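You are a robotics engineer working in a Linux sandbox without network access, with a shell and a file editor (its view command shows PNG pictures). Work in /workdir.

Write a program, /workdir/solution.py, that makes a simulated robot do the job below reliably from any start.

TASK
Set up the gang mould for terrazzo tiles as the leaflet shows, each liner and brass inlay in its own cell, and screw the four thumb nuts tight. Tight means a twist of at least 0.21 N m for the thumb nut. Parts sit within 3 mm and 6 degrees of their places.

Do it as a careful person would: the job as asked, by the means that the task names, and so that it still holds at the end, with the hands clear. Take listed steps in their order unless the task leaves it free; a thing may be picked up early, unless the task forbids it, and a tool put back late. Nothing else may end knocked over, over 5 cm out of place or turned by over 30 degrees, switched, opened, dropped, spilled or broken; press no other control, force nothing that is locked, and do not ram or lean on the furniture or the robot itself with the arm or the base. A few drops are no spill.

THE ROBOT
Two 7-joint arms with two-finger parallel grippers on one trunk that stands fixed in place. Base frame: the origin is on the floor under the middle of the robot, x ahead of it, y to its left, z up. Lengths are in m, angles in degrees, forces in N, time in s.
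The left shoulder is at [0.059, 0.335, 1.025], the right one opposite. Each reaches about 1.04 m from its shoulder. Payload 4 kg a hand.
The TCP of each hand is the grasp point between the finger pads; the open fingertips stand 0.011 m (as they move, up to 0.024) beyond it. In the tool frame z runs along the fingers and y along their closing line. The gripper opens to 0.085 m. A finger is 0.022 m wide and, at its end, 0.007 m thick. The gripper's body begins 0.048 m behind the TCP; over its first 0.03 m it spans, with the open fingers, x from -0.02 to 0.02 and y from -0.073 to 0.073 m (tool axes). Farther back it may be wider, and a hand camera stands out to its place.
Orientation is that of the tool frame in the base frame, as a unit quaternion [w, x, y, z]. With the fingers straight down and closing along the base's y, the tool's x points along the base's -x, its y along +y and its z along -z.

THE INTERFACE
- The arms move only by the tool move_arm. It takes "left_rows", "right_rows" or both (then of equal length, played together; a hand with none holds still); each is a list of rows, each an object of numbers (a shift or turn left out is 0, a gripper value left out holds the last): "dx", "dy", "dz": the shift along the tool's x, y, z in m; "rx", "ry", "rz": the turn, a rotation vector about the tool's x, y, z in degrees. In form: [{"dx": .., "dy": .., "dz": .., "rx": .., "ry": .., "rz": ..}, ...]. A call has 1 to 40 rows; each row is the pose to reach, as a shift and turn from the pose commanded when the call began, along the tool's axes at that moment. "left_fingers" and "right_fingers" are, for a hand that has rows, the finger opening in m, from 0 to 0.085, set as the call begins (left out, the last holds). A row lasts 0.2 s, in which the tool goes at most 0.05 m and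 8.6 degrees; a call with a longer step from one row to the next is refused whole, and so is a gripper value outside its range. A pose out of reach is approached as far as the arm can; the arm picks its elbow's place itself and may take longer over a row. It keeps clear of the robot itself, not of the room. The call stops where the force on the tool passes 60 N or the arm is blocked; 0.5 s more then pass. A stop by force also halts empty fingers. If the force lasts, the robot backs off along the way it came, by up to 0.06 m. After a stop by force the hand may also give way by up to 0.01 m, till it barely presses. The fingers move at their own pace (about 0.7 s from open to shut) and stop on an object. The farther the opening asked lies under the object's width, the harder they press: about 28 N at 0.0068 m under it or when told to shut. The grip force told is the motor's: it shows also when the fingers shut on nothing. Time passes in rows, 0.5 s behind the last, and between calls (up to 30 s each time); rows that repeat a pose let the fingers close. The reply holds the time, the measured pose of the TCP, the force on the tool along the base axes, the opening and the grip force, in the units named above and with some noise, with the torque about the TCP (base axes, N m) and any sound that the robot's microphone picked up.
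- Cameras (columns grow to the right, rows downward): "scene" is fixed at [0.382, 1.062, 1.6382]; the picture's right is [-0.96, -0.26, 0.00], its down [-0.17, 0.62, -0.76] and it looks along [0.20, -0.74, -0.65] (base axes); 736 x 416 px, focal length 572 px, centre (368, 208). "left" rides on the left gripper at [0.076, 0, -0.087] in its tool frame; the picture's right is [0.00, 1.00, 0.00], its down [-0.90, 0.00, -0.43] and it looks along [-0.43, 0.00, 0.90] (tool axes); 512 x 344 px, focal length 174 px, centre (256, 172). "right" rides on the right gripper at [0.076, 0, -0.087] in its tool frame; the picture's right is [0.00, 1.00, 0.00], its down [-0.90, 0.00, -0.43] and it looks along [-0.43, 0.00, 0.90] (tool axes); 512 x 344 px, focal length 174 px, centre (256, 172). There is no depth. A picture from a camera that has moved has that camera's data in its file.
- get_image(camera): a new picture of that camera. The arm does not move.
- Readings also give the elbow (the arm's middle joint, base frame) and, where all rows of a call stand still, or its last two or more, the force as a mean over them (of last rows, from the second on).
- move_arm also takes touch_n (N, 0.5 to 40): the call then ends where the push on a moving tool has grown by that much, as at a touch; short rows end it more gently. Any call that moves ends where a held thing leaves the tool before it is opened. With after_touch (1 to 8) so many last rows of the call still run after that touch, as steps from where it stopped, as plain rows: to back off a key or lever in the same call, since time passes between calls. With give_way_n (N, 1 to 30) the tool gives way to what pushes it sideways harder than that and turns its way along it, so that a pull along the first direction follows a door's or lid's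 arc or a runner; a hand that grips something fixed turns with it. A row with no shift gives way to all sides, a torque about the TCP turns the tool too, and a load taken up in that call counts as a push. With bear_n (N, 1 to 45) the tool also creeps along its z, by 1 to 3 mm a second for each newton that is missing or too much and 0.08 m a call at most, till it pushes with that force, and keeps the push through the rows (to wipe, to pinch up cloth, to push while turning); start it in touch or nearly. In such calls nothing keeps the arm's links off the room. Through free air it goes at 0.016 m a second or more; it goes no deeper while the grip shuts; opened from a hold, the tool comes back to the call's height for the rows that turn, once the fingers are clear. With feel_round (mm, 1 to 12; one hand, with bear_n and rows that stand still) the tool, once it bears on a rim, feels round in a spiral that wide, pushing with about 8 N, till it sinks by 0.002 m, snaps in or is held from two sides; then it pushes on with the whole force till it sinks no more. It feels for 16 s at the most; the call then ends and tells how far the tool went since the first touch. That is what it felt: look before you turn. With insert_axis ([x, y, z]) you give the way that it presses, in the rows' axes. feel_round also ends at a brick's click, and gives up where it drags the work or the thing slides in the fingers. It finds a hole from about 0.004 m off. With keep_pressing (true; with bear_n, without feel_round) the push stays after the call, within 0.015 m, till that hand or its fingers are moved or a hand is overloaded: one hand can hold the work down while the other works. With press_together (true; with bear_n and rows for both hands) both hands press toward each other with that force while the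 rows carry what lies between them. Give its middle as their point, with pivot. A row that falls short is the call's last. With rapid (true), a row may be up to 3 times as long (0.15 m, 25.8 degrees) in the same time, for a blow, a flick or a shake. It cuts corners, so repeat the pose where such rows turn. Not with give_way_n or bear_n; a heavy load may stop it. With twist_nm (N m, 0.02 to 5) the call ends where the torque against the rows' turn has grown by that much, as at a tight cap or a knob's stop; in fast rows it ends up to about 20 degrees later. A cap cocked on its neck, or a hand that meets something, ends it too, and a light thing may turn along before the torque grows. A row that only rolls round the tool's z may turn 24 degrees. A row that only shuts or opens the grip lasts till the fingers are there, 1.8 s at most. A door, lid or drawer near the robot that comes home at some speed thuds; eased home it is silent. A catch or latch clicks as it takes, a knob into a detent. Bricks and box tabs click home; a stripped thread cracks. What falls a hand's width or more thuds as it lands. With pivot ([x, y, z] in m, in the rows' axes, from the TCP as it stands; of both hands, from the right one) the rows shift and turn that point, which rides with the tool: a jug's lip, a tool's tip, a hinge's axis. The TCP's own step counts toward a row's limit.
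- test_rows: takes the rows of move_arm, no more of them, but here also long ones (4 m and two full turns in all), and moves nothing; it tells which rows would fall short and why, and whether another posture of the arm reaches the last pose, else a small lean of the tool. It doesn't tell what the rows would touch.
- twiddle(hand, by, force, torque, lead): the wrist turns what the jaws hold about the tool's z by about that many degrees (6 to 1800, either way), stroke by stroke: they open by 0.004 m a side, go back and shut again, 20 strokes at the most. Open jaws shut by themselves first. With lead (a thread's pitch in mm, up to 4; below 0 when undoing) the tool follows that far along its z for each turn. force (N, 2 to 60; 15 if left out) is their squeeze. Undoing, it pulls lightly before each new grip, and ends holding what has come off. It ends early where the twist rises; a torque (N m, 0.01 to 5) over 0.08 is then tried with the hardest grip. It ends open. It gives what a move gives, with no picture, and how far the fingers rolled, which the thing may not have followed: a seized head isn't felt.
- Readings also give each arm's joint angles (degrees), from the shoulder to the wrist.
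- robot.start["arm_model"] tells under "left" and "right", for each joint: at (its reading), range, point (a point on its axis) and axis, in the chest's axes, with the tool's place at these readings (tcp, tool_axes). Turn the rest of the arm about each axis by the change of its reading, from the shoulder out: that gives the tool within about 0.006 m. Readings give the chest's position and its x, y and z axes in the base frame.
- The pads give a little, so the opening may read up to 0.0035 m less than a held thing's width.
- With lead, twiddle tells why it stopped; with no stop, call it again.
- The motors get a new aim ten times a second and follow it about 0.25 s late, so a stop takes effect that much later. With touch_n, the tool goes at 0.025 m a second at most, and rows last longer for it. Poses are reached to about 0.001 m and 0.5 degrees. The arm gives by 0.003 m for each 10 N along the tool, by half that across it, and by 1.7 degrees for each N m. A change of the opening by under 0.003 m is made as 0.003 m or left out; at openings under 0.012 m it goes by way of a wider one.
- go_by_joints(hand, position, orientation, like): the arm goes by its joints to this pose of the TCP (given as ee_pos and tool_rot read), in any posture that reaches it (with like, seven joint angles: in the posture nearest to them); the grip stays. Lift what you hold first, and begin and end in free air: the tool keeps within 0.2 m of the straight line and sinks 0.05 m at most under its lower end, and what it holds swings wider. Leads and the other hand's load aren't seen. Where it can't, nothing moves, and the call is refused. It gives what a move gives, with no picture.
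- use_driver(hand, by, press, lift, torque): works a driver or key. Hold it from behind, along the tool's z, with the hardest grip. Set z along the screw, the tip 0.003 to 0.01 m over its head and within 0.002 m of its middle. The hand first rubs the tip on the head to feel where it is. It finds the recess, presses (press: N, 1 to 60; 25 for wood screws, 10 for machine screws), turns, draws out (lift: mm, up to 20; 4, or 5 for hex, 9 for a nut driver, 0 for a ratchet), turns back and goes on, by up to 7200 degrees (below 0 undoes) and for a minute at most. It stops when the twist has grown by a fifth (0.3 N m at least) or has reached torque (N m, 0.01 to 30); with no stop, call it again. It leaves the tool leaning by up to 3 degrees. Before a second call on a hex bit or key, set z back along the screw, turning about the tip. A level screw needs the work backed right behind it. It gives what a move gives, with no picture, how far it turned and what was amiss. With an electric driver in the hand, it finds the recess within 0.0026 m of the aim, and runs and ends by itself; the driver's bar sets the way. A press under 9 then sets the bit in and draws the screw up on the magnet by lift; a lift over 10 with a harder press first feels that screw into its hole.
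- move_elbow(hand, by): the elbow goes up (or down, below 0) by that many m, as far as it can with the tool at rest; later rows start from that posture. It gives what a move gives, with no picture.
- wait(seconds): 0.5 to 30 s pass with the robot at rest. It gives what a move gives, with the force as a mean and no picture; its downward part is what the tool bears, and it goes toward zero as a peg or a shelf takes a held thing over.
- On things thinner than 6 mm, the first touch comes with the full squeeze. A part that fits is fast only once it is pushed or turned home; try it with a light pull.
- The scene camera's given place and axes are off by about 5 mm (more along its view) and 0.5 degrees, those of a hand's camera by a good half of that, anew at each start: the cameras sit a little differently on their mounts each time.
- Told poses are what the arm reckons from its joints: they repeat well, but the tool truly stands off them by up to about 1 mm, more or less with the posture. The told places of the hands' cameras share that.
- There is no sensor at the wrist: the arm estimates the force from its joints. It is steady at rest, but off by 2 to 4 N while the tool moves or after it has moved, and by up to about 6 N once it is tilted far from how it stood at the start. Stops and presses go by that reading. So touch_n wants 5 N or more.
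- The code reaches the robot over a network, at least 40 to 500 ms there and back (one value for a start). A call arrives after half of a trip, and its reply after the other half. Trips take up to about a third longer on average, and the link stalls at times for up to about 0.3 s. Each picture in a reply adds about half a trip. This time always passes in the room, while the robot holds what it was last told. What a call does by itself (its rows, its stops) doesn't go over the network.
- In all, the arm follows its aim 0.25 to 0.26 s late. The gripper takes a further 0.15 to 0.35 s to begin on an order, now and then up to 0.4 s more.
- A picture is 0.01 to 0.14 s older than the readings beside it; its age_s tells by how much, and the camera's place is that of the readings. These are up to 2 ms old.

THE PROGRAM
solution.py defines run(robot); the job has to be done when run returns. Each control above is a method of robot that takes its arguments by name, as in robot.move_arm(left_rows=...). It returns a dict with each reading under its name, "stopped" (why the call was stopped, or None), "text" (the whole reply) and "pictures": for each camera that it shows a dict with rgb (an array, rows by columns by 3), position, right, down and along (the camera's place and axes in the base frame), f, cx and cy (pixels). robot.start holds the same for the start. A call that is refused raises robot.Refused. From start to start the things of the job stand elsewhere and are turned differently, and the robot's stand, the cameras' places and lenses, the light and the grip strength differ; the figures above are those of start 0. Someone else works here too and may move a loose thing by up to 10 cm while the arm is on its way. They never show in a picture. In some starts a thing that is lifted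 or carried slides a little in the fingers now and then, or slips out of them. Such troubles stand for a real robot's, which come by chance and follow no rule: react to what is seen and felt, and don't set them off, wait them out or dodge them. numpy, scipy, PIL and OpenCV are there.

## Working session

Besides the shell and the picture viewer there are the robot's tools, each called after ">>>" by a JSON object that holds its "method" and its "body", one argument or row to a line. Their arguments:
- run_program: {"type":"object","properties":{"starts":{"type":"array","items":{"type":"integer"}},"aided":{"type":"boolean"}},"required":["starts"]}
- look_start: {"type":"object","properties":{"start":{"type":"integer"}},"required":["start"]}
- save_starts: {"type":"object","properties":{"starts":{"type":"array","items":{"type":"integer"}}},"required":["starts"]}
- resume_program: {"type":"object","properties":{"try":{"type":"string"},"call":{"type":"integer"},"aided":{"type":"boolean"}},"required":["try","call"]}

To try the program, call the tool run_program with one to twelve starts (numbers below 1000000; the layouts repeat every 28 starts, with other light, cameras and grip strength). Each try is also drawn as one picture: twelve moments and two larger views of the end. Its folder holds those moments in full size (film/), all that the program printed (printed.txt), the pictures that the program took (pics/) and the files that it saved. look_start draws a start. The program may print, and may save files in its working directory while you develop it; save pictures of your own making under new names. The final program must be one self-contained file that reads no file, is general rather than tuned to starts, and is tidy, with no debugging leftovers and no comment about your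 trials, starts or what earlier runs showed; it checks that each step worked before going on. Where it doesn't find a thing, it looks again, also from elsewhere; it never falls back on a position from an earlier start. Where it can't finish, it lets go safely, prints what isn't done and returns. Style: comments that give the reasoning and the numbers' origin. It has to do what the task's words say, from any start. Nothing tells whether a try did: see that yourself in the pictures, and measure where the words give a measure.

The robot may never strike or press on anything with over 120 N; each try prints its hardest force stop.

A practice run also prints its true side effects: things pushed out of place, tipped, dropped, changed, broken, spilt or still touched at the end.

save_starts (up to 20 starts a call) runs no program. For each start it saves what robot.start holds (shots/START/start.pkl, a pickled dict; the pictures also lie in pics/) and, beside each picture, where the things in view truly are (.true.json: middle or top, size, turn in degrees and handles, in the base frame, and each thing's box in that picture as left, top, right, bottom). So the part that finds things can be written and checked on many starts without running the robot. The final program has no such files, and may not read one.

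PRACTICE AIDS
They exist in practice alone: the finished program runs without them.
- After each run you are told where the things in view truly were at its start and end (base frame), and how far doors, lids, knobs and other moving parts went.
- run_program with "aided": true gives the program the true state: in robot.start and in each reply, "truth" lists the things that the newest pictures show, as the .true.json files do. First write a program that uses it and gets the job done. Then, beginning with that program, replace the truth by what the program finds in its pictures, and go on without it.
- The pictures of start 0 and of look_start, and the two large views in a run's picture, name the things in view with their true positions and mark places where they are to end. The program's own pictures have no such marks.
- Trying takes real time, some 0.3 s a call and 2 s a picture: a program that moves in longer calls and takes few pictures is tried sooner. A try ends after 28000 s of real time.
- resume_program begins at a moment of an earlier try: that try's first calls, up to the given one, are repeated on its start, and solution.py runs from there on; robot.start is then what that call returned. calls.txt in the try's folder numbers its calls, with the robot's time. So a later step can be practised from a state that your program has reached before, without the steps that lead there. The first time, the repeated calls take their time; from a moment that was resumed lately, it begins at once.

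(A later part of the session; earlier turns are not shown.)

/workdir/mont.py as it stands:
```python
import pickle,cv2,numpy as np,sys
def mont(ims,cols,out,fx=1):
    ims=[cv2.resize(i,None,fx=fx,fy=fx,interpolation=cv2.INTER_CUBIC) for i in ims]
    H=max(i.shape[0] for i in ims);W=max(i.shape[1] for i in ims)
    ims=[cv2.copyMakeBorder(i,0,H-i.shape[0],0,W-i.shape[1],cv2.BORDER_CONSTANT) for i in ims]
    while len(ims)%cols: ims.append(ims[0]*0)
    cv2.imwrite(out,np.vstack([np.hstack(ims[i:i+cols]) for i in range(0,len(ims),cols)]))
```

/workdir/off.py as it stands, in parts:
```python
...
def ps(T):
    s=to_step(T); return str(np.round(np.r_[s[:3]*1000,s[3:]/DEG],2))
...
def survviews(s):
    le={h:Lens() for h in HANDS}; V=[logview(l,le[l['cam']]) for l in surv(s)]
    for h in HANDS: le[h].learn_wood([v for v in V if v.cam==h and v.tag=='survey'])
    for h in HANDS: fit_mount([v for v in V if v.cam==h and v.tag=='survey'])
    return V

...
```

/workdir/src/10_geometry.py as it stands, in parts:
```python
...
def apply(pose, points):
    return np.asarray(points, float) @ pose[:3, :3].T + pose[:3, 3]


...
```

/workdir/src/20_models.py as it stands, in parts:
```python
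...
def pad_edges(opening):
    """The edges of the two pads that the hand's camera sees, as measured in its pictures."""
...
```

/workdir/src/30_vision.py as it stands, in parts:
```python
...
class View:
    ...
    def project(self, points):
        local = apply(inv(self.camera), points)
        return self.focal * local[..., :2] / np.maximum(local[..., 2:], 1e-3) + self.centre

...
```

```bash
cd /workdir; cat src/60_bench.py src/70_job.py; cat dev/rec.py; cat mk.sh; cat off.py
```

```text
# ---------------------------------------------------------------------------
# What lies on the bench
# ---------------------------------------------------------------------------

GROUPS = [[BASE], [SIDES], [STRAPS], *([kind] for kind in LINERS.values()), [DIVIDERS],
          list(INLAYS.values()), [NUTS]]   # kinds of one colour and size are looked for together


class Bench:
    """The things that have been found, and the leaflet's seats."""

    def __init__(self):
        self.things, self.steps = [], leaflet()
        self.seats = [seat for step in self.steps for seat in step]

    def all_of(self, *kinds):
        return [thing for thing in self.things if thing.kind in kinds]

    def missing(self, kinds):
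        return [kind for kind in kinds for _ in range(kind.count - len(self.all_of(kind)))]

    def loose(self, kind):
        return [thing for thing in self.all_of(kind) if all(seat.thing is not thing for seat in self.seats)]

    @property
    def base(self):
        return self.all_of(BASE)[0]

    def room(self, without=None):
        return Room([thing for thing in self.things if thing is not without])

    def around(self, pose, without=None):
        """The parts that may hide one at this pose from a camera."""
        return [(thing.kind.shape, thing.pose) for thing in self.things
                if thing is not without and thing.kind.colour != "wood"
                and np.linalg.norm(thing.middle - pose[:3, 3]) < 0.1 + thing.kind.size[0] / 2]

    def find(self, kinds, views, area=BENCH):
        """Look in the pictures for the parts of these kinds that are not yet known."""
        missing, finds = self.missing(kinds), []
        if missing:
            taken = [(thing.kind, thing.pose) for thing in self.things if thing.kind.colour != "wood"]
            for guess in guesses(missing[0], views, area, len(missing) + 2, taken):
                finds += [(*identify(kind, guess, views, self.around(guess)), kind)
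                          for kind in dict.fromkeys(missing)]
        for score, pose, kind in sorted(finds, key=lambda entry: -entry[0]):
            parts = Room([thing for thing in self.things if thing.kind.colour != "wood"])
            twice = (parts.gaps(apply(pose, kind.body)) < 0).mean() > 0.15
            if score > FOUND and self.missing([kind]) and not twice:
                self.things.append(Thing(kind, pose))
                note("found", kind.name, score, pose)

    def find_boards(self, views):
        for board, kinds in ((RACK, [STRAPS, SIDES]), (LINER_TRAY, LINERS.values()), (TRAY, [DIVIDERS])):
            load = np.array([thing.middle for thing in self.all_of(*kinds)])
            if len(load):
                self.things.append(Thing(board, find_board(board, load, views)))

    def move_mould(self, pose):
        """Give the base a new pose; what has been built on it goes along."""
        change = pose @ inv(self.base.pose)
        for thing in [self.base] + [seat.thing for seat in self.seats if seat.thing]:
            thing.pose = change @ thing.pose

    def place_of(self, seat):
        return (seat.on.thing if seat.on else self.base).pose @ seat.local


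# ---------------------------------------------------------------------------
# The job
# ---------------------------------------------------------------------------

SAFE = TABLE + 0.074   # nothing on the bench is as high: the mould with its nuts comes to 62 mm


class Trouble(Exception):
    """A step did not go as it should."""


def note(*words):
    pass


class Job:
    def __init__(self, robot):
        self.robot, self.readings = robot, dict(robot.start)
        self.arms = {hand: Arm(robot, hand, self.readings) for hand in HANDS}
        self.bench = Bench()

    # -- Getting about ------------------------------------------------------

    def aloft(self, tool, load=(), level=SAFE):
        """A tool pose, raised till the hand and its load (points in its frame) clear everything."""
        points = np.r_[hand_points(0), hand_points(85), np.reshape(load, (-1, 3))]
        return raised(tool, max(level - apply(tool, points)[:, 2].min(), 0.0))

    def travel(self, arm, goal, load=(), fingers=None):
        """Up, across and down to the goal."""
        start, end = (within_reach(arm.hand, self.aloft(tool, load)) for tool in (arm.aim, goal))
        across = [self.aloft(pose, load, SAFE - 0.003) for pose in path(arm.hand, start, end)]
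        # The elbow drifts sideways over many moves, and the wrist's joints with it.
        askew = np.abs(arm.joints - posture(arm.hand, arm.aim)[1]).max() > 25
        if not len(load) and (askew or not passable(arm.hand, [start] + across)):
            self.check(arm.move(start, raised(start, 0.05)))
            if arm.swing(raised(end, 0.05)):
                return self.check(arm.move(end, goal, fingers=fingers))
        rise = path(arm.hand, arm.aim, start, 0.02)
        if fingers is not None:
            self.check(arm.play(rise))
            rise = []
        self.check(arm.play(rise + across + path(arm.hand, end, goal, 0.02) + [goal], fingers))

    def check(self, stopped):
        if stopped:
            raise Trouble(stopped)

    def park(self, arm):
        """Out of the other arm's way and clear of the bench."""
        place = tool_pose((0.5, 0.52 * SIGN[arm.hand], 0.95), 150 * SIGN[arm.hand])
        if apart(arm.aim, place)[0] > 0.02:
            self.travel(arm, place)

    def use(self, hand):
        self.park(self.arms[HANDS[hand == "left"]])
        return self.arms[hand]

    # -- Looking ------------------------------------------------------------

    def survey(self):
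        """Each hand looks along its half of the bench, in pictures that overlap by half."""
        for hand, arm in self.arms.items():
            arm.swing(tool_pose((0.55, 0.55 * SIGN[hand], 0.95), 90 * SIGN[hand]))
        views = []
        for hand, arm in self.arms.items():
            own = []
            for y in np.arange(0.6, -0.01, -0.12):
                self.travel(arm, tool_pose((0.67, y * SIGN[hand], 0.873), 90 * SIGN[hand]), fingers=OPEN)
                own.append(arm.look())
            self.park(arm)
            arm.lens.learn_wood(own[1:])
            fit_mount(own)
            views += own
        for kinds in GROUPS:
            self.bench.find(kinds, views)
        self.bench.find_boards(views)

    def refit(self, thing, view):
        """Fit a resting part anew; returns the merit of the fit."""
        kind, others = thing.kind, self.bench.around(thing.pose, thing)
        start = sweep(kind, thing.pose, [0.0], [view], others)[1]
        fit = fit_shape(kind.shape, start, [view], leeway(kind, start), others, (3, 2, 1.5))
        score = merit(kind, fit, [view])
        note("refit", kind.name, score, inv(thing.pose) @ fit.pose)
        if score > FOUND:
            thing.pose = fit.pose
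        return score

    def refit_base(self, view, held=None):
        base = self.bench.base
        others = self.bench.around(base.pose, base)
        start = sweep(BASE, flat(*base.pose[:2, 3], TABLE, yaw_of(base.pose)), [0.0], [view], others)[1]
        fit = fit_shape(BASE.shape, start, [view], spread(3, 3, 1, 0.15, 0.15, 2), others, (4, 3, 2, 1.5))
        note("base", fit.support, fit.length, inv(base.pose) @ fit.pose)
        self.bench.move_mould(fit.pose)

    def refit_held(self, thing, view, grip):
        """The grip as the picture shows it: the pads fix three ways of the part, three are free."""
        fit = fit_shape(thing.kind.shape, view.tool @ inv(grip), [view],
                        spread(2, 0.3, 1.5, 0.3, 2, 0.4), (), (5, 3, 2, 1.5), grip)
        thing.pose = fit.pose
        note("held", fit.support, fit.length, inv(grip) @ inv(fit.pose) @ view.tool)
        return inv(fit.pose) @ view.tool

    # -- Step 1: the base ---------------------------------------------------

    def slide_base(self):
        """Both hands take the two near studs and slide the base to where they reach all of it."""
        base = self.bench.base
        goal = working_place(base.pose, self.bench.room(base))
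        note("slide", base.pose, goal)
        studs = np.array([(x, y, STUD_TOP - 16) for x, y in STUDS]) * MM
        near = studs[np.argsort(apply(base.pose, studs)[:, 0])[:2]]
        near = near[np.argsort(-apply(base.pose, near)[:, 1])]
        grips = {}
        for (hand, arm), stud in zip(self.arms.items(), near):
            # Cameras and wrists outward, so that the hands have room side by side.
            twist = wrap(yaw_of(base.pose), 180) - 180 * (wrap(yaw_of(base.pose), 180) * SIGN[hand] > 0) * SIGN[hand]
            options = [tool_pose(apply(base.pose, stud), twist, lean * Y) @ shift(z=-tip_ahead(0.0))
                       for lean in range(0, -26, -5)]
            grips[hand] = next((inv(base.pose) @ tool for tool in options if all(
                np.isfinite(strain(hand, pose @ inv(base.pose) @ tool, 0.04)) for pose in (base.pose, goal))),
                inv(base.pose) @ options[-1])
        for hand, arm in self.arms.items():
            self.travel(arm, self.aloft(base.pose @ grips[hand]), fingers=0.03)
            self.refit_base(arm.look())
            self.check(arm.move(base.pose @ grips[hand], pace=0.005, touch_n=10))
        count = int(apart(base.pose, goal)[0] / 0.003 + apart(base.pose, goal)[1]) + 1
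        step = to_step(inv(base.pose) @ goal)
        self.together({hand: [base.pose @ grips[hand]] for hand in HANDS}, 0.0)
        self.together({hand: [base.pose @ from_step(step * min(i / count, 1)) @ grips[hand]
                              for i in range(1, count + 3)] for hand in HANDS})
        self.together({hand: [goal @ grips[hand]] for hand in HANDS}, 0.03)
        self.bench.move_mould(goal)
        for arm in self.arms.values():
            self.check(arm.move(self.aloft(arm.aim), pace=0.02))
        self.refit_base(self.arms["left"].look())

    def together(self, poses, fingers=None):
        options = {hand + "_rows": self.arms[hand].rows(poses[hand]) for hand in HANDS}
        if fingers is not None:
            options.update({hand + "_fingers": fingers for hand in HANDS})
        stopped = self.arms["left"].note(self.robot.move_arm(**options))
        for hand, arm in self.arms.items():
            arm.aim = arm.pose if stopped else poses[hand][-1]
        return stopped

    # -- Picking and placing ------------------------------------------------

    def take(self, thing, carry):
        arm = self.use(carry.hand)
        opening = min(carry.width + 2 * carry.take_play, OPEN)
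        way = way_in(thing.pose)
        above = lambda tool: shift(*way / way[2] * (self.aloft(tool)[2, 3] - tool[2, 3])) @ tool
        self.travel(arm, within_reach(arm.hand, above(thing.pose @ carry.grip)), fingers=OPEN)
        self.refit(thing, arm.look())
        tool = thing.pose @ carry.grip
        self.check(arm.move(within_reach(arm.hand, above(tool)), shift(*way * 0.045) @ tool, fingers=opening))
        self.check(arm.move(tool, pace=0.005, touch_n=10))
        grip = inv(thing.pose) @ arm.pose
        arm.play([arm.aim], 0.0, free=False)
        state(arm, "gripped")
        if not -0.004 < arm.opening - carry.width < 0.002:
            raise Trouble("the fingers did not close on the " + thing.kind.name)
        # Closing centres the part between the pads and squares it to them.
        slip = to_step(inv(carry.grip) @ grip) * (1, 0, 1, 0, 1, 0)
        return arm, carry.grip @ from_step(slip)

    def release(self, arm, carry):
        arm.play([arm.aim], carry.width + 2 * min(carry.leave_play, 0.004), free=False)
        self.check(arm.move(within_reach(arm.hand, self.aloft(arm.aim)), pace=0.015))

    def set_down(self, arm, thing, grip, carry):
        load = apply(inv(grip), thing.kind.corners)
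        self.travel(arm, self.aloft(carry.target @ grip, load), load)
        grip = self.refit_held(thing, arm.look(), grip)
        tool = carry.target @ grip
        self.check(arm.move(raised(tool, 0.005), pace=0.005, touch_n=10))
        arm.move(raised(tool, -0.002), pace=0.001, touch_n=6)
        state(arm, "set down")
        thing.pose = carry.target
        self.release(arm, carry)

    def bring(self, seat):
        """Fetch the best-placed part for a seat; returns with it held just above its entry."""
        bench = self.bench
        while True:
            targets = alike(seat.kind, bench.place_of(seat))
            plans = [(*plan_carry(thing, targets, seat.entry + 0.005, bench.room(thing), bench.base.pose), thing)
                     for thing in bench.loose(seat.kind)]
            carry, direct, cost, thing = min(plans, key=lambda plan: plan[2])
            note("plan", seat.name, carry.hand, direct, carry.cost, twist_and_lean(carry.grip)[1][1], carry.width * 1000,
                 carry.take_play * 1000, carry.leave_play * 1000)
            arm, grip = self.take(thing, carry)
            if direct:
                return arm, thing, grip, carry
            self.set_down(arm, thing, grip, carry)

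    def fill(self, seat):
        arm, thing, grip, carry = self.bring(seat)
        bench, load = self.bench, apply(inv(grip), thing.kind.corners)
        turned = inv(bench.place_of(seat)) @ carry.target
        self.travel(arm, raised(carry.target, max(seat.entry + 0.005, 0.02)) @ grip, load)
        view = arm.look()
        grip = self.refit_held(thing, view, grip)
        self.refit_base(view)
        if seat.on:
            self.refit(seat.on.thing, view)
        tool = bench.place_of(seat) @ turned @ grip
        if not self.insert(arm, seat, tool):
            raise Trouble("x")
        thing.pose, seat.thing = arm.pose @ inv(grip), thing
        self.release(arm, carry)
        self.refit(thing, arm.look())
        note("seated", inv(bench.place_of(seat) @ turned) @ thing.pose)

    def insert(self, arm, seat, tool):
        arm.move(raised(tool, seat.entry + 0.003), pace=0.004)
        state(arm, "above")
        stopped = arm.move(raised(tool, seat.entry - 0.005), pace=0.001, touch_n=6)
        state(arm, "entry %.1f" % ((arm.pose[2, 3] - tool[2, 3]) * 1000))
        if stopped:
            arm.play([arm.aim] * 3, bear_n=8, feel_round=4, insert_axis=(-arm.aim[2, :3]).tolist())
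            print([l for l in self.readings["text"].split("\n") if "touch" in l or "felt" in l])
            state(arm, "felt %.1f" % ((arm.pose[2, 3] - tool[2, 3]) * 1000))
            tool = shift(*(arm.pose[:2, 3] - tool[:2, 3])) @ tool
        arm.move(raised(tool, -0.002), pace=0.002, touch_n=8)
        state(arm, "bottom %.1f" % ((arm.pose[2, 3] - tool[2, 3]) * 1000))
        return abs(arm.pose[2, 3] - tool[2, 3]) < 0.004


import pickle, time, os
class Spy:
    """counts calls, logs pictures"""
    def __init__(s,robot): s.r=robot; s.start=robot.start; s.Refused=robot.Refused; s.n=0; s.last=None
    def __getattr__(s,k):
        f=getattr(s.r,k)
        def g(**kw):
            s.n+=1
            try: s.last=f(**kw)
            except s.Refused as e: print('REFUSED',k,e); raise
            return s.last
        return g
_look=Arm.look
TAG=['']; JOB=[]
def look(self,tag=None):
    pic=self.robot.get_image(camera=self.hand)
    picture=pic["pictures"][self.hand]
    small={k:v for k,v in picture.items() if k!='rgb'}; small['png']=cv2.imencode('.png',np.ascontiguousarray(picture['rgb']))[1]
    with open('log.pkl','ab') as f: pickle.dump(dict(things=[(t.kind.name,t.pose) for t in JOB[0].bench.things] if JOB else [],tag=tag or TAG[0],cam=self.hand,pic=small,mount=self.lens.mount.copy(),wood=self.lens.wood,opening=self.opening,truth=pic.get('truth'),t=self.readings['time_s'],J=self.joints,aim=self.aim,n=getattr(self.robot,'n',0)),f)
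    return View(picture, self.lens, self.opening)
Arm.look=look
np.set_printoptions(suppress=True,linewidth=200)
def pp(T): return f"[{T[0,3]*1000:.1f} {T[1,3]*1000:.1f} {T[2,3]*1000:.1f}] yaw {yaw_of(T):.1f} tilt {tilt_of(T):.1f}"
def ps(T):
    s=to_step(T); return str(np.round(np.r_[s[:3]*1000,s[3:]/DEG],2))
def state(a,tag=''):
    e=to_step(a.pose@inv(a.aim)); print(tag,a.hand[0],np.round(a.pose[:3,3]*1000,1),'e',np.round((a.pose[:3,3]-a.aim[:3,3])*1000,1),np.round(e[3:]/DEG,2),'F',np.round(a.force,1),'Tq',a.readings[a.hand+'_ft_torque'],'w',round(a.opening*1000,1),a.readings[a.hand+'_gripper_force'],'t',a.readings['time_s'],(a.readings['stopped'] or '')[:70].replace('stopped in row','').replace('the force on the tool changed by as much as was','TOUCH'),[v for k,v in a.readings.items() if 'sound' in k or 'hear' in k] or '')
def note(*w):
    print(' ',*[(pp(x) if np.linalg.norm(x[:3,3])>.2 else ps(x)) if isinstance(x,np.ndarray) and x.shape==(4,4) else (round(float(x),2) if isinstance(x,(float,np.floating)) else x) for x in w])
ALLK={k.name:k for k in [BASE,SIDES,STRAPS,DIVIDERS,NUTS,TRAY,LINER_TRAY,RACK,*LINERS.values(),*INLAYS.values()]}
def dump(job,name):
    b=job.bench
    d=dict(things=[(t.kind.name,t.pose) for t in b.things],seats=[b.things.index(s.thing) if s.thing else None for s in b.seats],
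           arms={h:(a.aim,a.doubt,a.lens.mount,a.lens.wood) for h,a in job.arms.items()},readings={k:v for k,v in job.readings.items() if k not in('pictures','truth')},n=job.robot.n)
    pickle.dump(d,open(f'ck_{name}.pkl','wb')); print('== checkpoint',name,'call',job.robot.n,'t',job.readings['time_s'],'cpu',round(time.process_time()))
def restore(job,f):
    d=pickle.load(open(f,'rb')); b=job.bench
    b.things=[Thing(ALLK[n],p) for n,p in d['things']]
    for s,i in zip(b.seats,d['seats']): s.thing=None if i is None else b.things[i]
    for h,a in job.arms.items(): a.aim,a.doubt,a.lens.mount,a.lens.wood=d['arms'][h]
    job.readings.update(d['readings']); job.robot.n=d['n']
def devjob(robot,f=None):
    r=Spy(robot); st=r.start
    if f: r.start=dict(pickle.load(open(f,'rb'))['readings'])
    job=Job(r); JOB.append(job)
    if f: restore(job,f)
    return job
cd /workdir; cat src/*.py dev/rec.py "$@" > solution.py; python3 -c "import ast;ast.parse(open('solution.py').read())"
import pickle,glob,sys
def lib(files=None):
    g={}
    for f in sorted(glob.glob('/workdir/src/*.py')):
        exec(compile(open(f).read(),f,'exec'),g)
    return g
globals().update(lib())
from mont import mont
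def toolpose(st,h):
    q=st[h+'_tool_rot']; T=shift(*st[h+'_ee_pos']); T[:3,:3]=Rotation.from_quat([q[1],q[2],q[3],q[0]]).as_matrix(); return T
def oldview(l,mount=np.eye(4)):
    h=l['cam']; return View(l['pic'],mount,toolpose(l['state'],h),l['state'][h+'_gripper_width'])
def draw(view,things,fx=3,others=(),crop=None,hand=False,pad=15):
    im=cv2.resize(np.ascontiguousarray(view.rgb[...,::-1]),None,fx=fx,fy=fx,interpolation=cv2.INTER_CUBIC)
    allp=[]
    for i,(sh,po) in enumerate(things):
        s=view.edges_of(sh,po,[t for j,t in enumerate(things) if j!=i]+list(others))
        if not len(s): continue
        px=view.project(apply(po,s[:,:3])); allp.append(px)
        for u in (px+.5)*fx-.5: cv2.circle(im,(int(round(u[0]*16)),int(round(u[1]*16))),8 if fx<4 else 14,(255,0,255),-1,cv2.LINE_AA,4)
    if hand:
        for so in hand_shape(view.opening).in_view:
            px=view.project(apply(view.tool,so.corners)); hull=cv2.convexHull(np.clip((px+.5)*fx-.5,-5e3,5e3).astype(np.int32))
            cv2.polylines(im,[hull],True,(0,255,0),1)
    if crop and allp:
        a=np.vstack(allp); lo=np.maximum(a.min(0)-pad,0)*fx; hi=(a.max(0)+pad)*fx
        im=im[int(lo[1]):int(hi[1]),int(lo[0]):int(hi[0])]
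    return im
def pp(T): 
    return f"[{T[0,3]*1000:.2f} {T[1,3]*1000:.2f} {T[2,3]*1000:.2f}] yaw {yaw_of(T):.2f} tilt {tilt_of(T):.2f}"
def ps(T):
    s=to_step(T); return str(np.round(np.r_[s[:3]*1000,s[3:]/DEG],2))
def dimfit(make,d0,poses,viewsets,loose,others=(),mountfree=False,mount=np.eye(4),iters=(4,3,2,2,2),sig=2.0):
    """make(dims)->Shape with constant sample count is not guaranteed, so use per-iteration numeric derivative via nearest sample index"""
    from scipy.optimize import least_squares
    names=list(d0); d=np.array([d0[k] for k in names],float); dinit=d.copy(); poses=list(poses); exp=list(poses)
    for reach in iters:
        sh=make(dict(zip(names,d))); D=[]
        for k in range(len(d)):
            for e in (1e-3,-1e-3):
                dd=d.copy(); dd[k]+=e; s2=make(dict(zip(names,dd)))
                if len(s2.samples)==len(sh.samples): break
            D.append((s2.samples[:,:3]-sh.samples[:,:3])/e)
        D=np.stack(D,-1)
        sh.samples=np.c_[sh.samples,np.arange(len(sh.samples))]
        n=len(d)+6*len(poses)+6; A=np.zeros((n,n)); b=np.zeros(n); tot=0;L=0;sq=0
        for i,(po,views) in enumerate(zip(poses,viewsets)):
            sl=slice(len(d)+6*i,len(d)+6*i+6); A[sl,sl]+=np.diag(loose**-2.); b[sl]-=to_step(inv(exp[i])@po)/loose**2
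            for v in views:
                s=v.edges_of(sh,po,others)
                if not len(s): continue
                m=Matches(v,s,po,reach); pts,miss,w=m.errors(po,reach*0.35); g=m.gradient(pts)
                J=np.zeros((len(s),n)); J[:,:len(d)]=np.einsum('ni,nik->nk',g@po[:3,:3],D[s[:,14].astype(int)])
                J[:,sl]=lever(pts,g,po)
                if mountfree: J[:,-6:]=-lever(pts,g,v.camera)
                A+=J.T@(J*w[:,None]); b-=J.T@(miss*w); tot+=w.sum(); L+=m.length.sum(); sq+=(w*miss**2).sum()
        pm=spread(3,3,3,.4,.4,.4)**-2.; A[-6:,-6:]+=np.diag(pm)
        if mountfree: b[-6:]-=pm*to_step(mount)
        A[:len(d),:len(d)]+=np.eye(len(d))/sig**2; b[:len(d)]-=(d-dinit)/sig**2
        x=np.linalg.solve(A,b); d+=x[:len(d)]
        for i in range(len(poses)): poses[i]=poses[i]@from_step(x[len(d)+6*i:len(d)+6*i+6])
        if mountfree:
            mount=mount@from_step(x[-6:])
            for vs in viewsets:
                for v in vs: v.lens.mount=mount
    sd=np.sqrt(np.diag(np.linalg.inv(A)))[:len(d)]
    print(' '.join(f'{k}={v:.2f}({s:.2f})' for k,v,s in zip(names,d,sd)),'| support %.2f rms %.2f'%(tot/L,np.sqrt(sq/tot)))
    return dict(zip(names,d)),poses,mount
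def logview(l,lens=None):
    if lens is None: lens=Lens(); lens.mount=l['mount']; lens.wood=l.get('wood')
    v=View(l['pic'],lens,l['opening']); v.tag=l['tag']; v.cam=l['cam']; return v
def loadlog(n): return pickle.load(open(glob.glob(f'/workdir/runs/{n:03d}_*/log.pkl')[0],'rb'))

SURV={int(f.split('start')[1].split('/')[0]):f for f in sorted(glob.glob('/workdir/runs/00[89]_*/log.pkl'))}
def surv(s): return pickle.load(open(SURV[s],'rb'))

def survviews(s):
    le={h:Lens() for h in HANDS}; V=[logview(l,le[l['cam']]) for l in surv(s)]
    for h in HANDS: le[h].learn_wood([v for v in V if v.cam==h and v.tag=='survey'])
    for h in HANDS: fit_mount([v for v in V if v.cam==h and v.tag=='survey'])
    return V

def readlog(path):
    L=[]
    with open(path,'rb') as f:
        while True:
            try: l=pickle.load(f)
            except EOFError: return L
            if isinstance(l,list): return l
            if 'pic' in l: l['pic']['rgb']=cv2.imdecode(l['pic']['png'],1)
            L.append(l)
np.set_printoptions(suppress=True,linewidth=200)
SURV.pop(8); SURV.pop(24)
for f in sorted(glob.glob('/workdir/runs/0[1-9]*_start*/log.pkl')+glob.glob('/workdir/runs/[1-9]*_start*/log.pkl')):
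    s=int(f.split('start')[1].split('/')[0])
    if 'resume' not in f and s not in SURV: SURV[s]=f
def surv(s): return [l for l in readlog(SURV[s])[:16] if l['tag'] in ('survey','cal')]
ALLK={k.name:k for k in [BASE,SIDES,STRAPS,DIVIDERS,NUTS,TRAY,LINER_TRAY,RACK,*LINERS.values(),*INLAYS.values()]}
def rlog(n): return readlog(glob.glob(f'/workdir/runs/{n}*/log.pkl')[0])
def world(l,boards=False): return [(ALLK[n].shape,p) for n,p in l['things'] if boards or ALLK[n].colour!='wood']
```

View /workdir/start0/pics/000_scene.png

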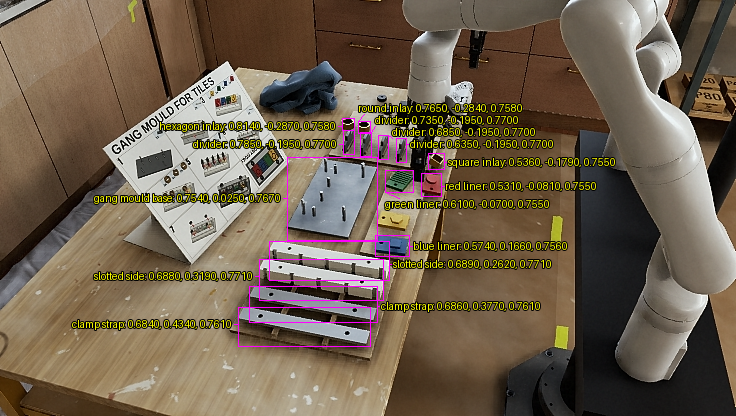

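```bash
cd /workdir; ls runs; cat t25.py; cat t28.py; cat truth.py; cat dev/e8.py; cat brief.sh
```

```text
002_start1
004_start0
005_start0
006_start0
007_start0
008_start0
008_start1
008_start2
008_start3
009_start11
009_start13
009_start14
009_start19
009_start22
009_start24
009_start7
009_start8
010_start24
010_start8
011_start0
012_start0
013_start0
014_start0
015_start0
016_start0
017_start0
018_start0
019_start0
from off import *
from truth import truth
import time
KN={'gang mould base':BASE,'slotted side':SIDES,'clamp strap':STRAPS,'divider':DIVIDERS,'thumb nut':NUTS,**{k.name:k for k in LINERS.values()},**{k.name:k for k in INLAYS.values()}}
for s in map(int,sys.argv[1:]):
    V=survviews(s); b=Bench(); sc={}; t0=time.time()
    Bench.find.__globals__['note']=lambda *a:sc.setdefault(a[1],[]).append(round(a[2],2))
    for kinds in GROUPS: b.find(kinds,V)
    bad=[]
    for t in truth(s%28):
        C=b.all_of(KN[t['name']])
        if not C: continue
        c=min(C,key=lambda c:np.linalg.norm(c.middle-t['centre'])); d=np.linalg.norm(c.middle-t['centre'])*1e3
        if d>2.8 or abs(tilt_of(c.pose)-t['tilt'])>3: bad.append((t['name'],round(d,1),round(tilt_of(c.pose)),t['tilt']))
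    print(s,len(V),len(b.things),[k.name for G in GROUPS for k in b.missing(G)],bad,'low',{k:min(v).item() for k,v in sc.items() if min(v)<.33},round(time.time()-t0),flush=True)
from off import *
from truth import truth
KN={'gang mould base':BASE,'slotted side':SIDES,'clamp strap':STRAPS,'divider':DIVIDERS,**{k.name:k for k in LINERS.values()},**{k.name:k for k in INLAYS.values()}}
D=pickle.load(open('found.pkl','rb'))
for s in D:
    V=survviews(s); T=truth(s); out=[]
    things=[(KN[t['name']],flat(*t['centre'],t['yaw'])@shift(*-KN[t['name']].middle)) for t in T if not t['tilt']]
    for h in HANDS:
        vs=[v for v in V if v.cam==h and v.tag=='survey']; lens=vs[0].lens; m0=lens.mount.copy()
        # mount fitted to the true places
        prior=spread(3,3,3,.4,.4,.4)**-2.
        for reach in (4,3,2,2):
            M=[]
            for k,p in things:
                oth=[(a.shape,q) for a,q in things if q is not p and np.linalg.norm(q[:3,3]-p[:3,3])<.15]
                for v in vs:
                    if np.linalg.norm(v.eye[:2]-p[:2,3])<.2:
                        sm=v.edges_of(k.shape,p,oth)
                        if len(sm): M.append((Matches(v,sm,p,reach),p))
            for scale in np.array([.6,.45,.3])*reach:
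                N=np.diag(prior); pull=-prior*to_step(lens.mount)
                for m,p in M:
                    pts,miss,w=m.errors(p,scale); r=-lever(pts,m.gradient(pts),m.view.camera); N=N+r.T@(r*w[:,None]); pull=pull-r.T@(miss*w)
                lens.mount=lens.mount@from_step(np.linalg.solve(N,pull))
        d=inv(m0)@lens.mount
        print(s,h[0],'pad',ps(m0),'true-pad',ps(d),'at120',(apply(d,[0,.02,.12])-[0,.02,.12]).round(4)*1000,'at210',(apply(d,[0,-.05,.21])-[0,-.05,.21]).round(4)*1000,'f',round(vs[0].focal),flush=True)
import json,glob
def truth(s):
    T={}
    for f in glob.glob(f'/workdir/shots/{s}/pics/*.true.json'):
        for t in json.load(open(f))['things']:
            T[(t['name'],tuple(t['centre']))]=t
    return [t for k,t in sorted(T.items())]
def run(robot):
    job=devjob(robot,'/workdir/runs/013_start0/ck_13.pkl')
    b=job.bench
    for s in b.seats:
        if s.thing: s.thing.pose=b.place_of(s)
    for s in b.seats[14:16]:
        s.local=raised(s.local,0.003); s.entry-=0.003
    try:
        for i,seat in list(enumerate(job.bench.seats))[14:16]:
            job.fill(seat); seat.local=raised(seat.local,-0.003); seat.thing.pose=b.place_of(seat); dump(job,i)
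        seat=b.seats[16]
        arm, thing, grip, carry = job.bring(seat)
        load=apply(inv(grip), thing.kind.corners)
        job.travel(arm, raised(carry.target, 0.02) @ grip, load)
        turned = inv(b.place_of(seat)) @ carry.target
        view=arm.look(); grip=job.refit_held(thing,view,grip); job.refit_base(view)
        tool=b.place_of(seat)@turned@grip
        arm.move(raised(tool, seat.entry + 0.003), pace=0.004); state(arm,'above')
        arm.move(raised(tool, 0), pace=0.001, touch_n=6); state(arm,'entry %.1f'% ((arm.pose[2, 3] - tool[2, 3]) * 1000))
        arm.look()
        pickle.dump((grip,tool,arm.hand),open('nut.pkl','wb'))
        dump(job,'nut')
    except Trouble as e: print(e)
# condensed view of a printed.txt
sed -E 's/ Tq \[[^]]*\]//; s/ e \[[^]]*\] \[[^]]*\]//; s/ \(.* hand\)//; s/the force on the tool changed.*/TOUCH/; s/ +/ /g; s/ t [0-9.]+//' "$1" | grep -v '^ *$' | cut -c1-140
```

```bash
cd /workdir; cat > t29.py <<'E'
from off import *
ims=[]
for s,h in ((7,'right'),(13,'right'),(14,'right'),(0,'right')):
    V=survviews(s); vs=[v for v in V if v.cam==h and v.tag=='survey']
    v=vs[2]
    med=np.median([x.rgb for x in vs],0).astype(np.uint8)
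    fx=4
    im=cv2.resize(np.ascontiguousarray(med[...,::-1]),None,fx=fx,fy=fx,interpolation=cv2.INTER_CUBIC)
    im=np.clip((im/255.)**.6*255,0,255).astype(np.uint8)
    px=v.project(apply(v.tool,pad_edges(v.opening)[:,:3]))
    for u in (px+.5)*fx-.5: cv2.circle(im,(int(round(u[0]*16)),int(round(u[1]*16))),14,(255,0,255),-1,cv2.LINE_AA,4)
    print(s,ps(v.lens.mount),px.min(0),px.max(0),v.opening,v.focal)
    ims.append(im[150*fx:300*fx,130*fx:390*fx])
cv2.imwrite('v/a.png',np.vstack([np.hstack(ims[:2]),np.hstack(ims[2:])]))
E
python3 t29.py
```

```text
7 [-0.57  1.88 -6.12  0.31  0.73  1.03] [159.24176863 194.27662311] [350.23102968 257.84727779] 0.0853 173.6
13 [ 1.23 -0.53 -2.38  0.39 -0.54 -0.08] [155.45390656 200.06152156] [354.82730615 264.35592728] 0.0853 173.6
14 [-0.95  0.86  1.78  0.36 -0.42  0.03] [154.55730369 198.9818528 ] [363.98293819 265.48773878] 0.0853 173.6
0 [-0.45  1.94  1.38  0.13 -0.14  0.13] [153.15358866 196.394608  ] [361.19629638 261.97658359] 0.0853 173.6
```

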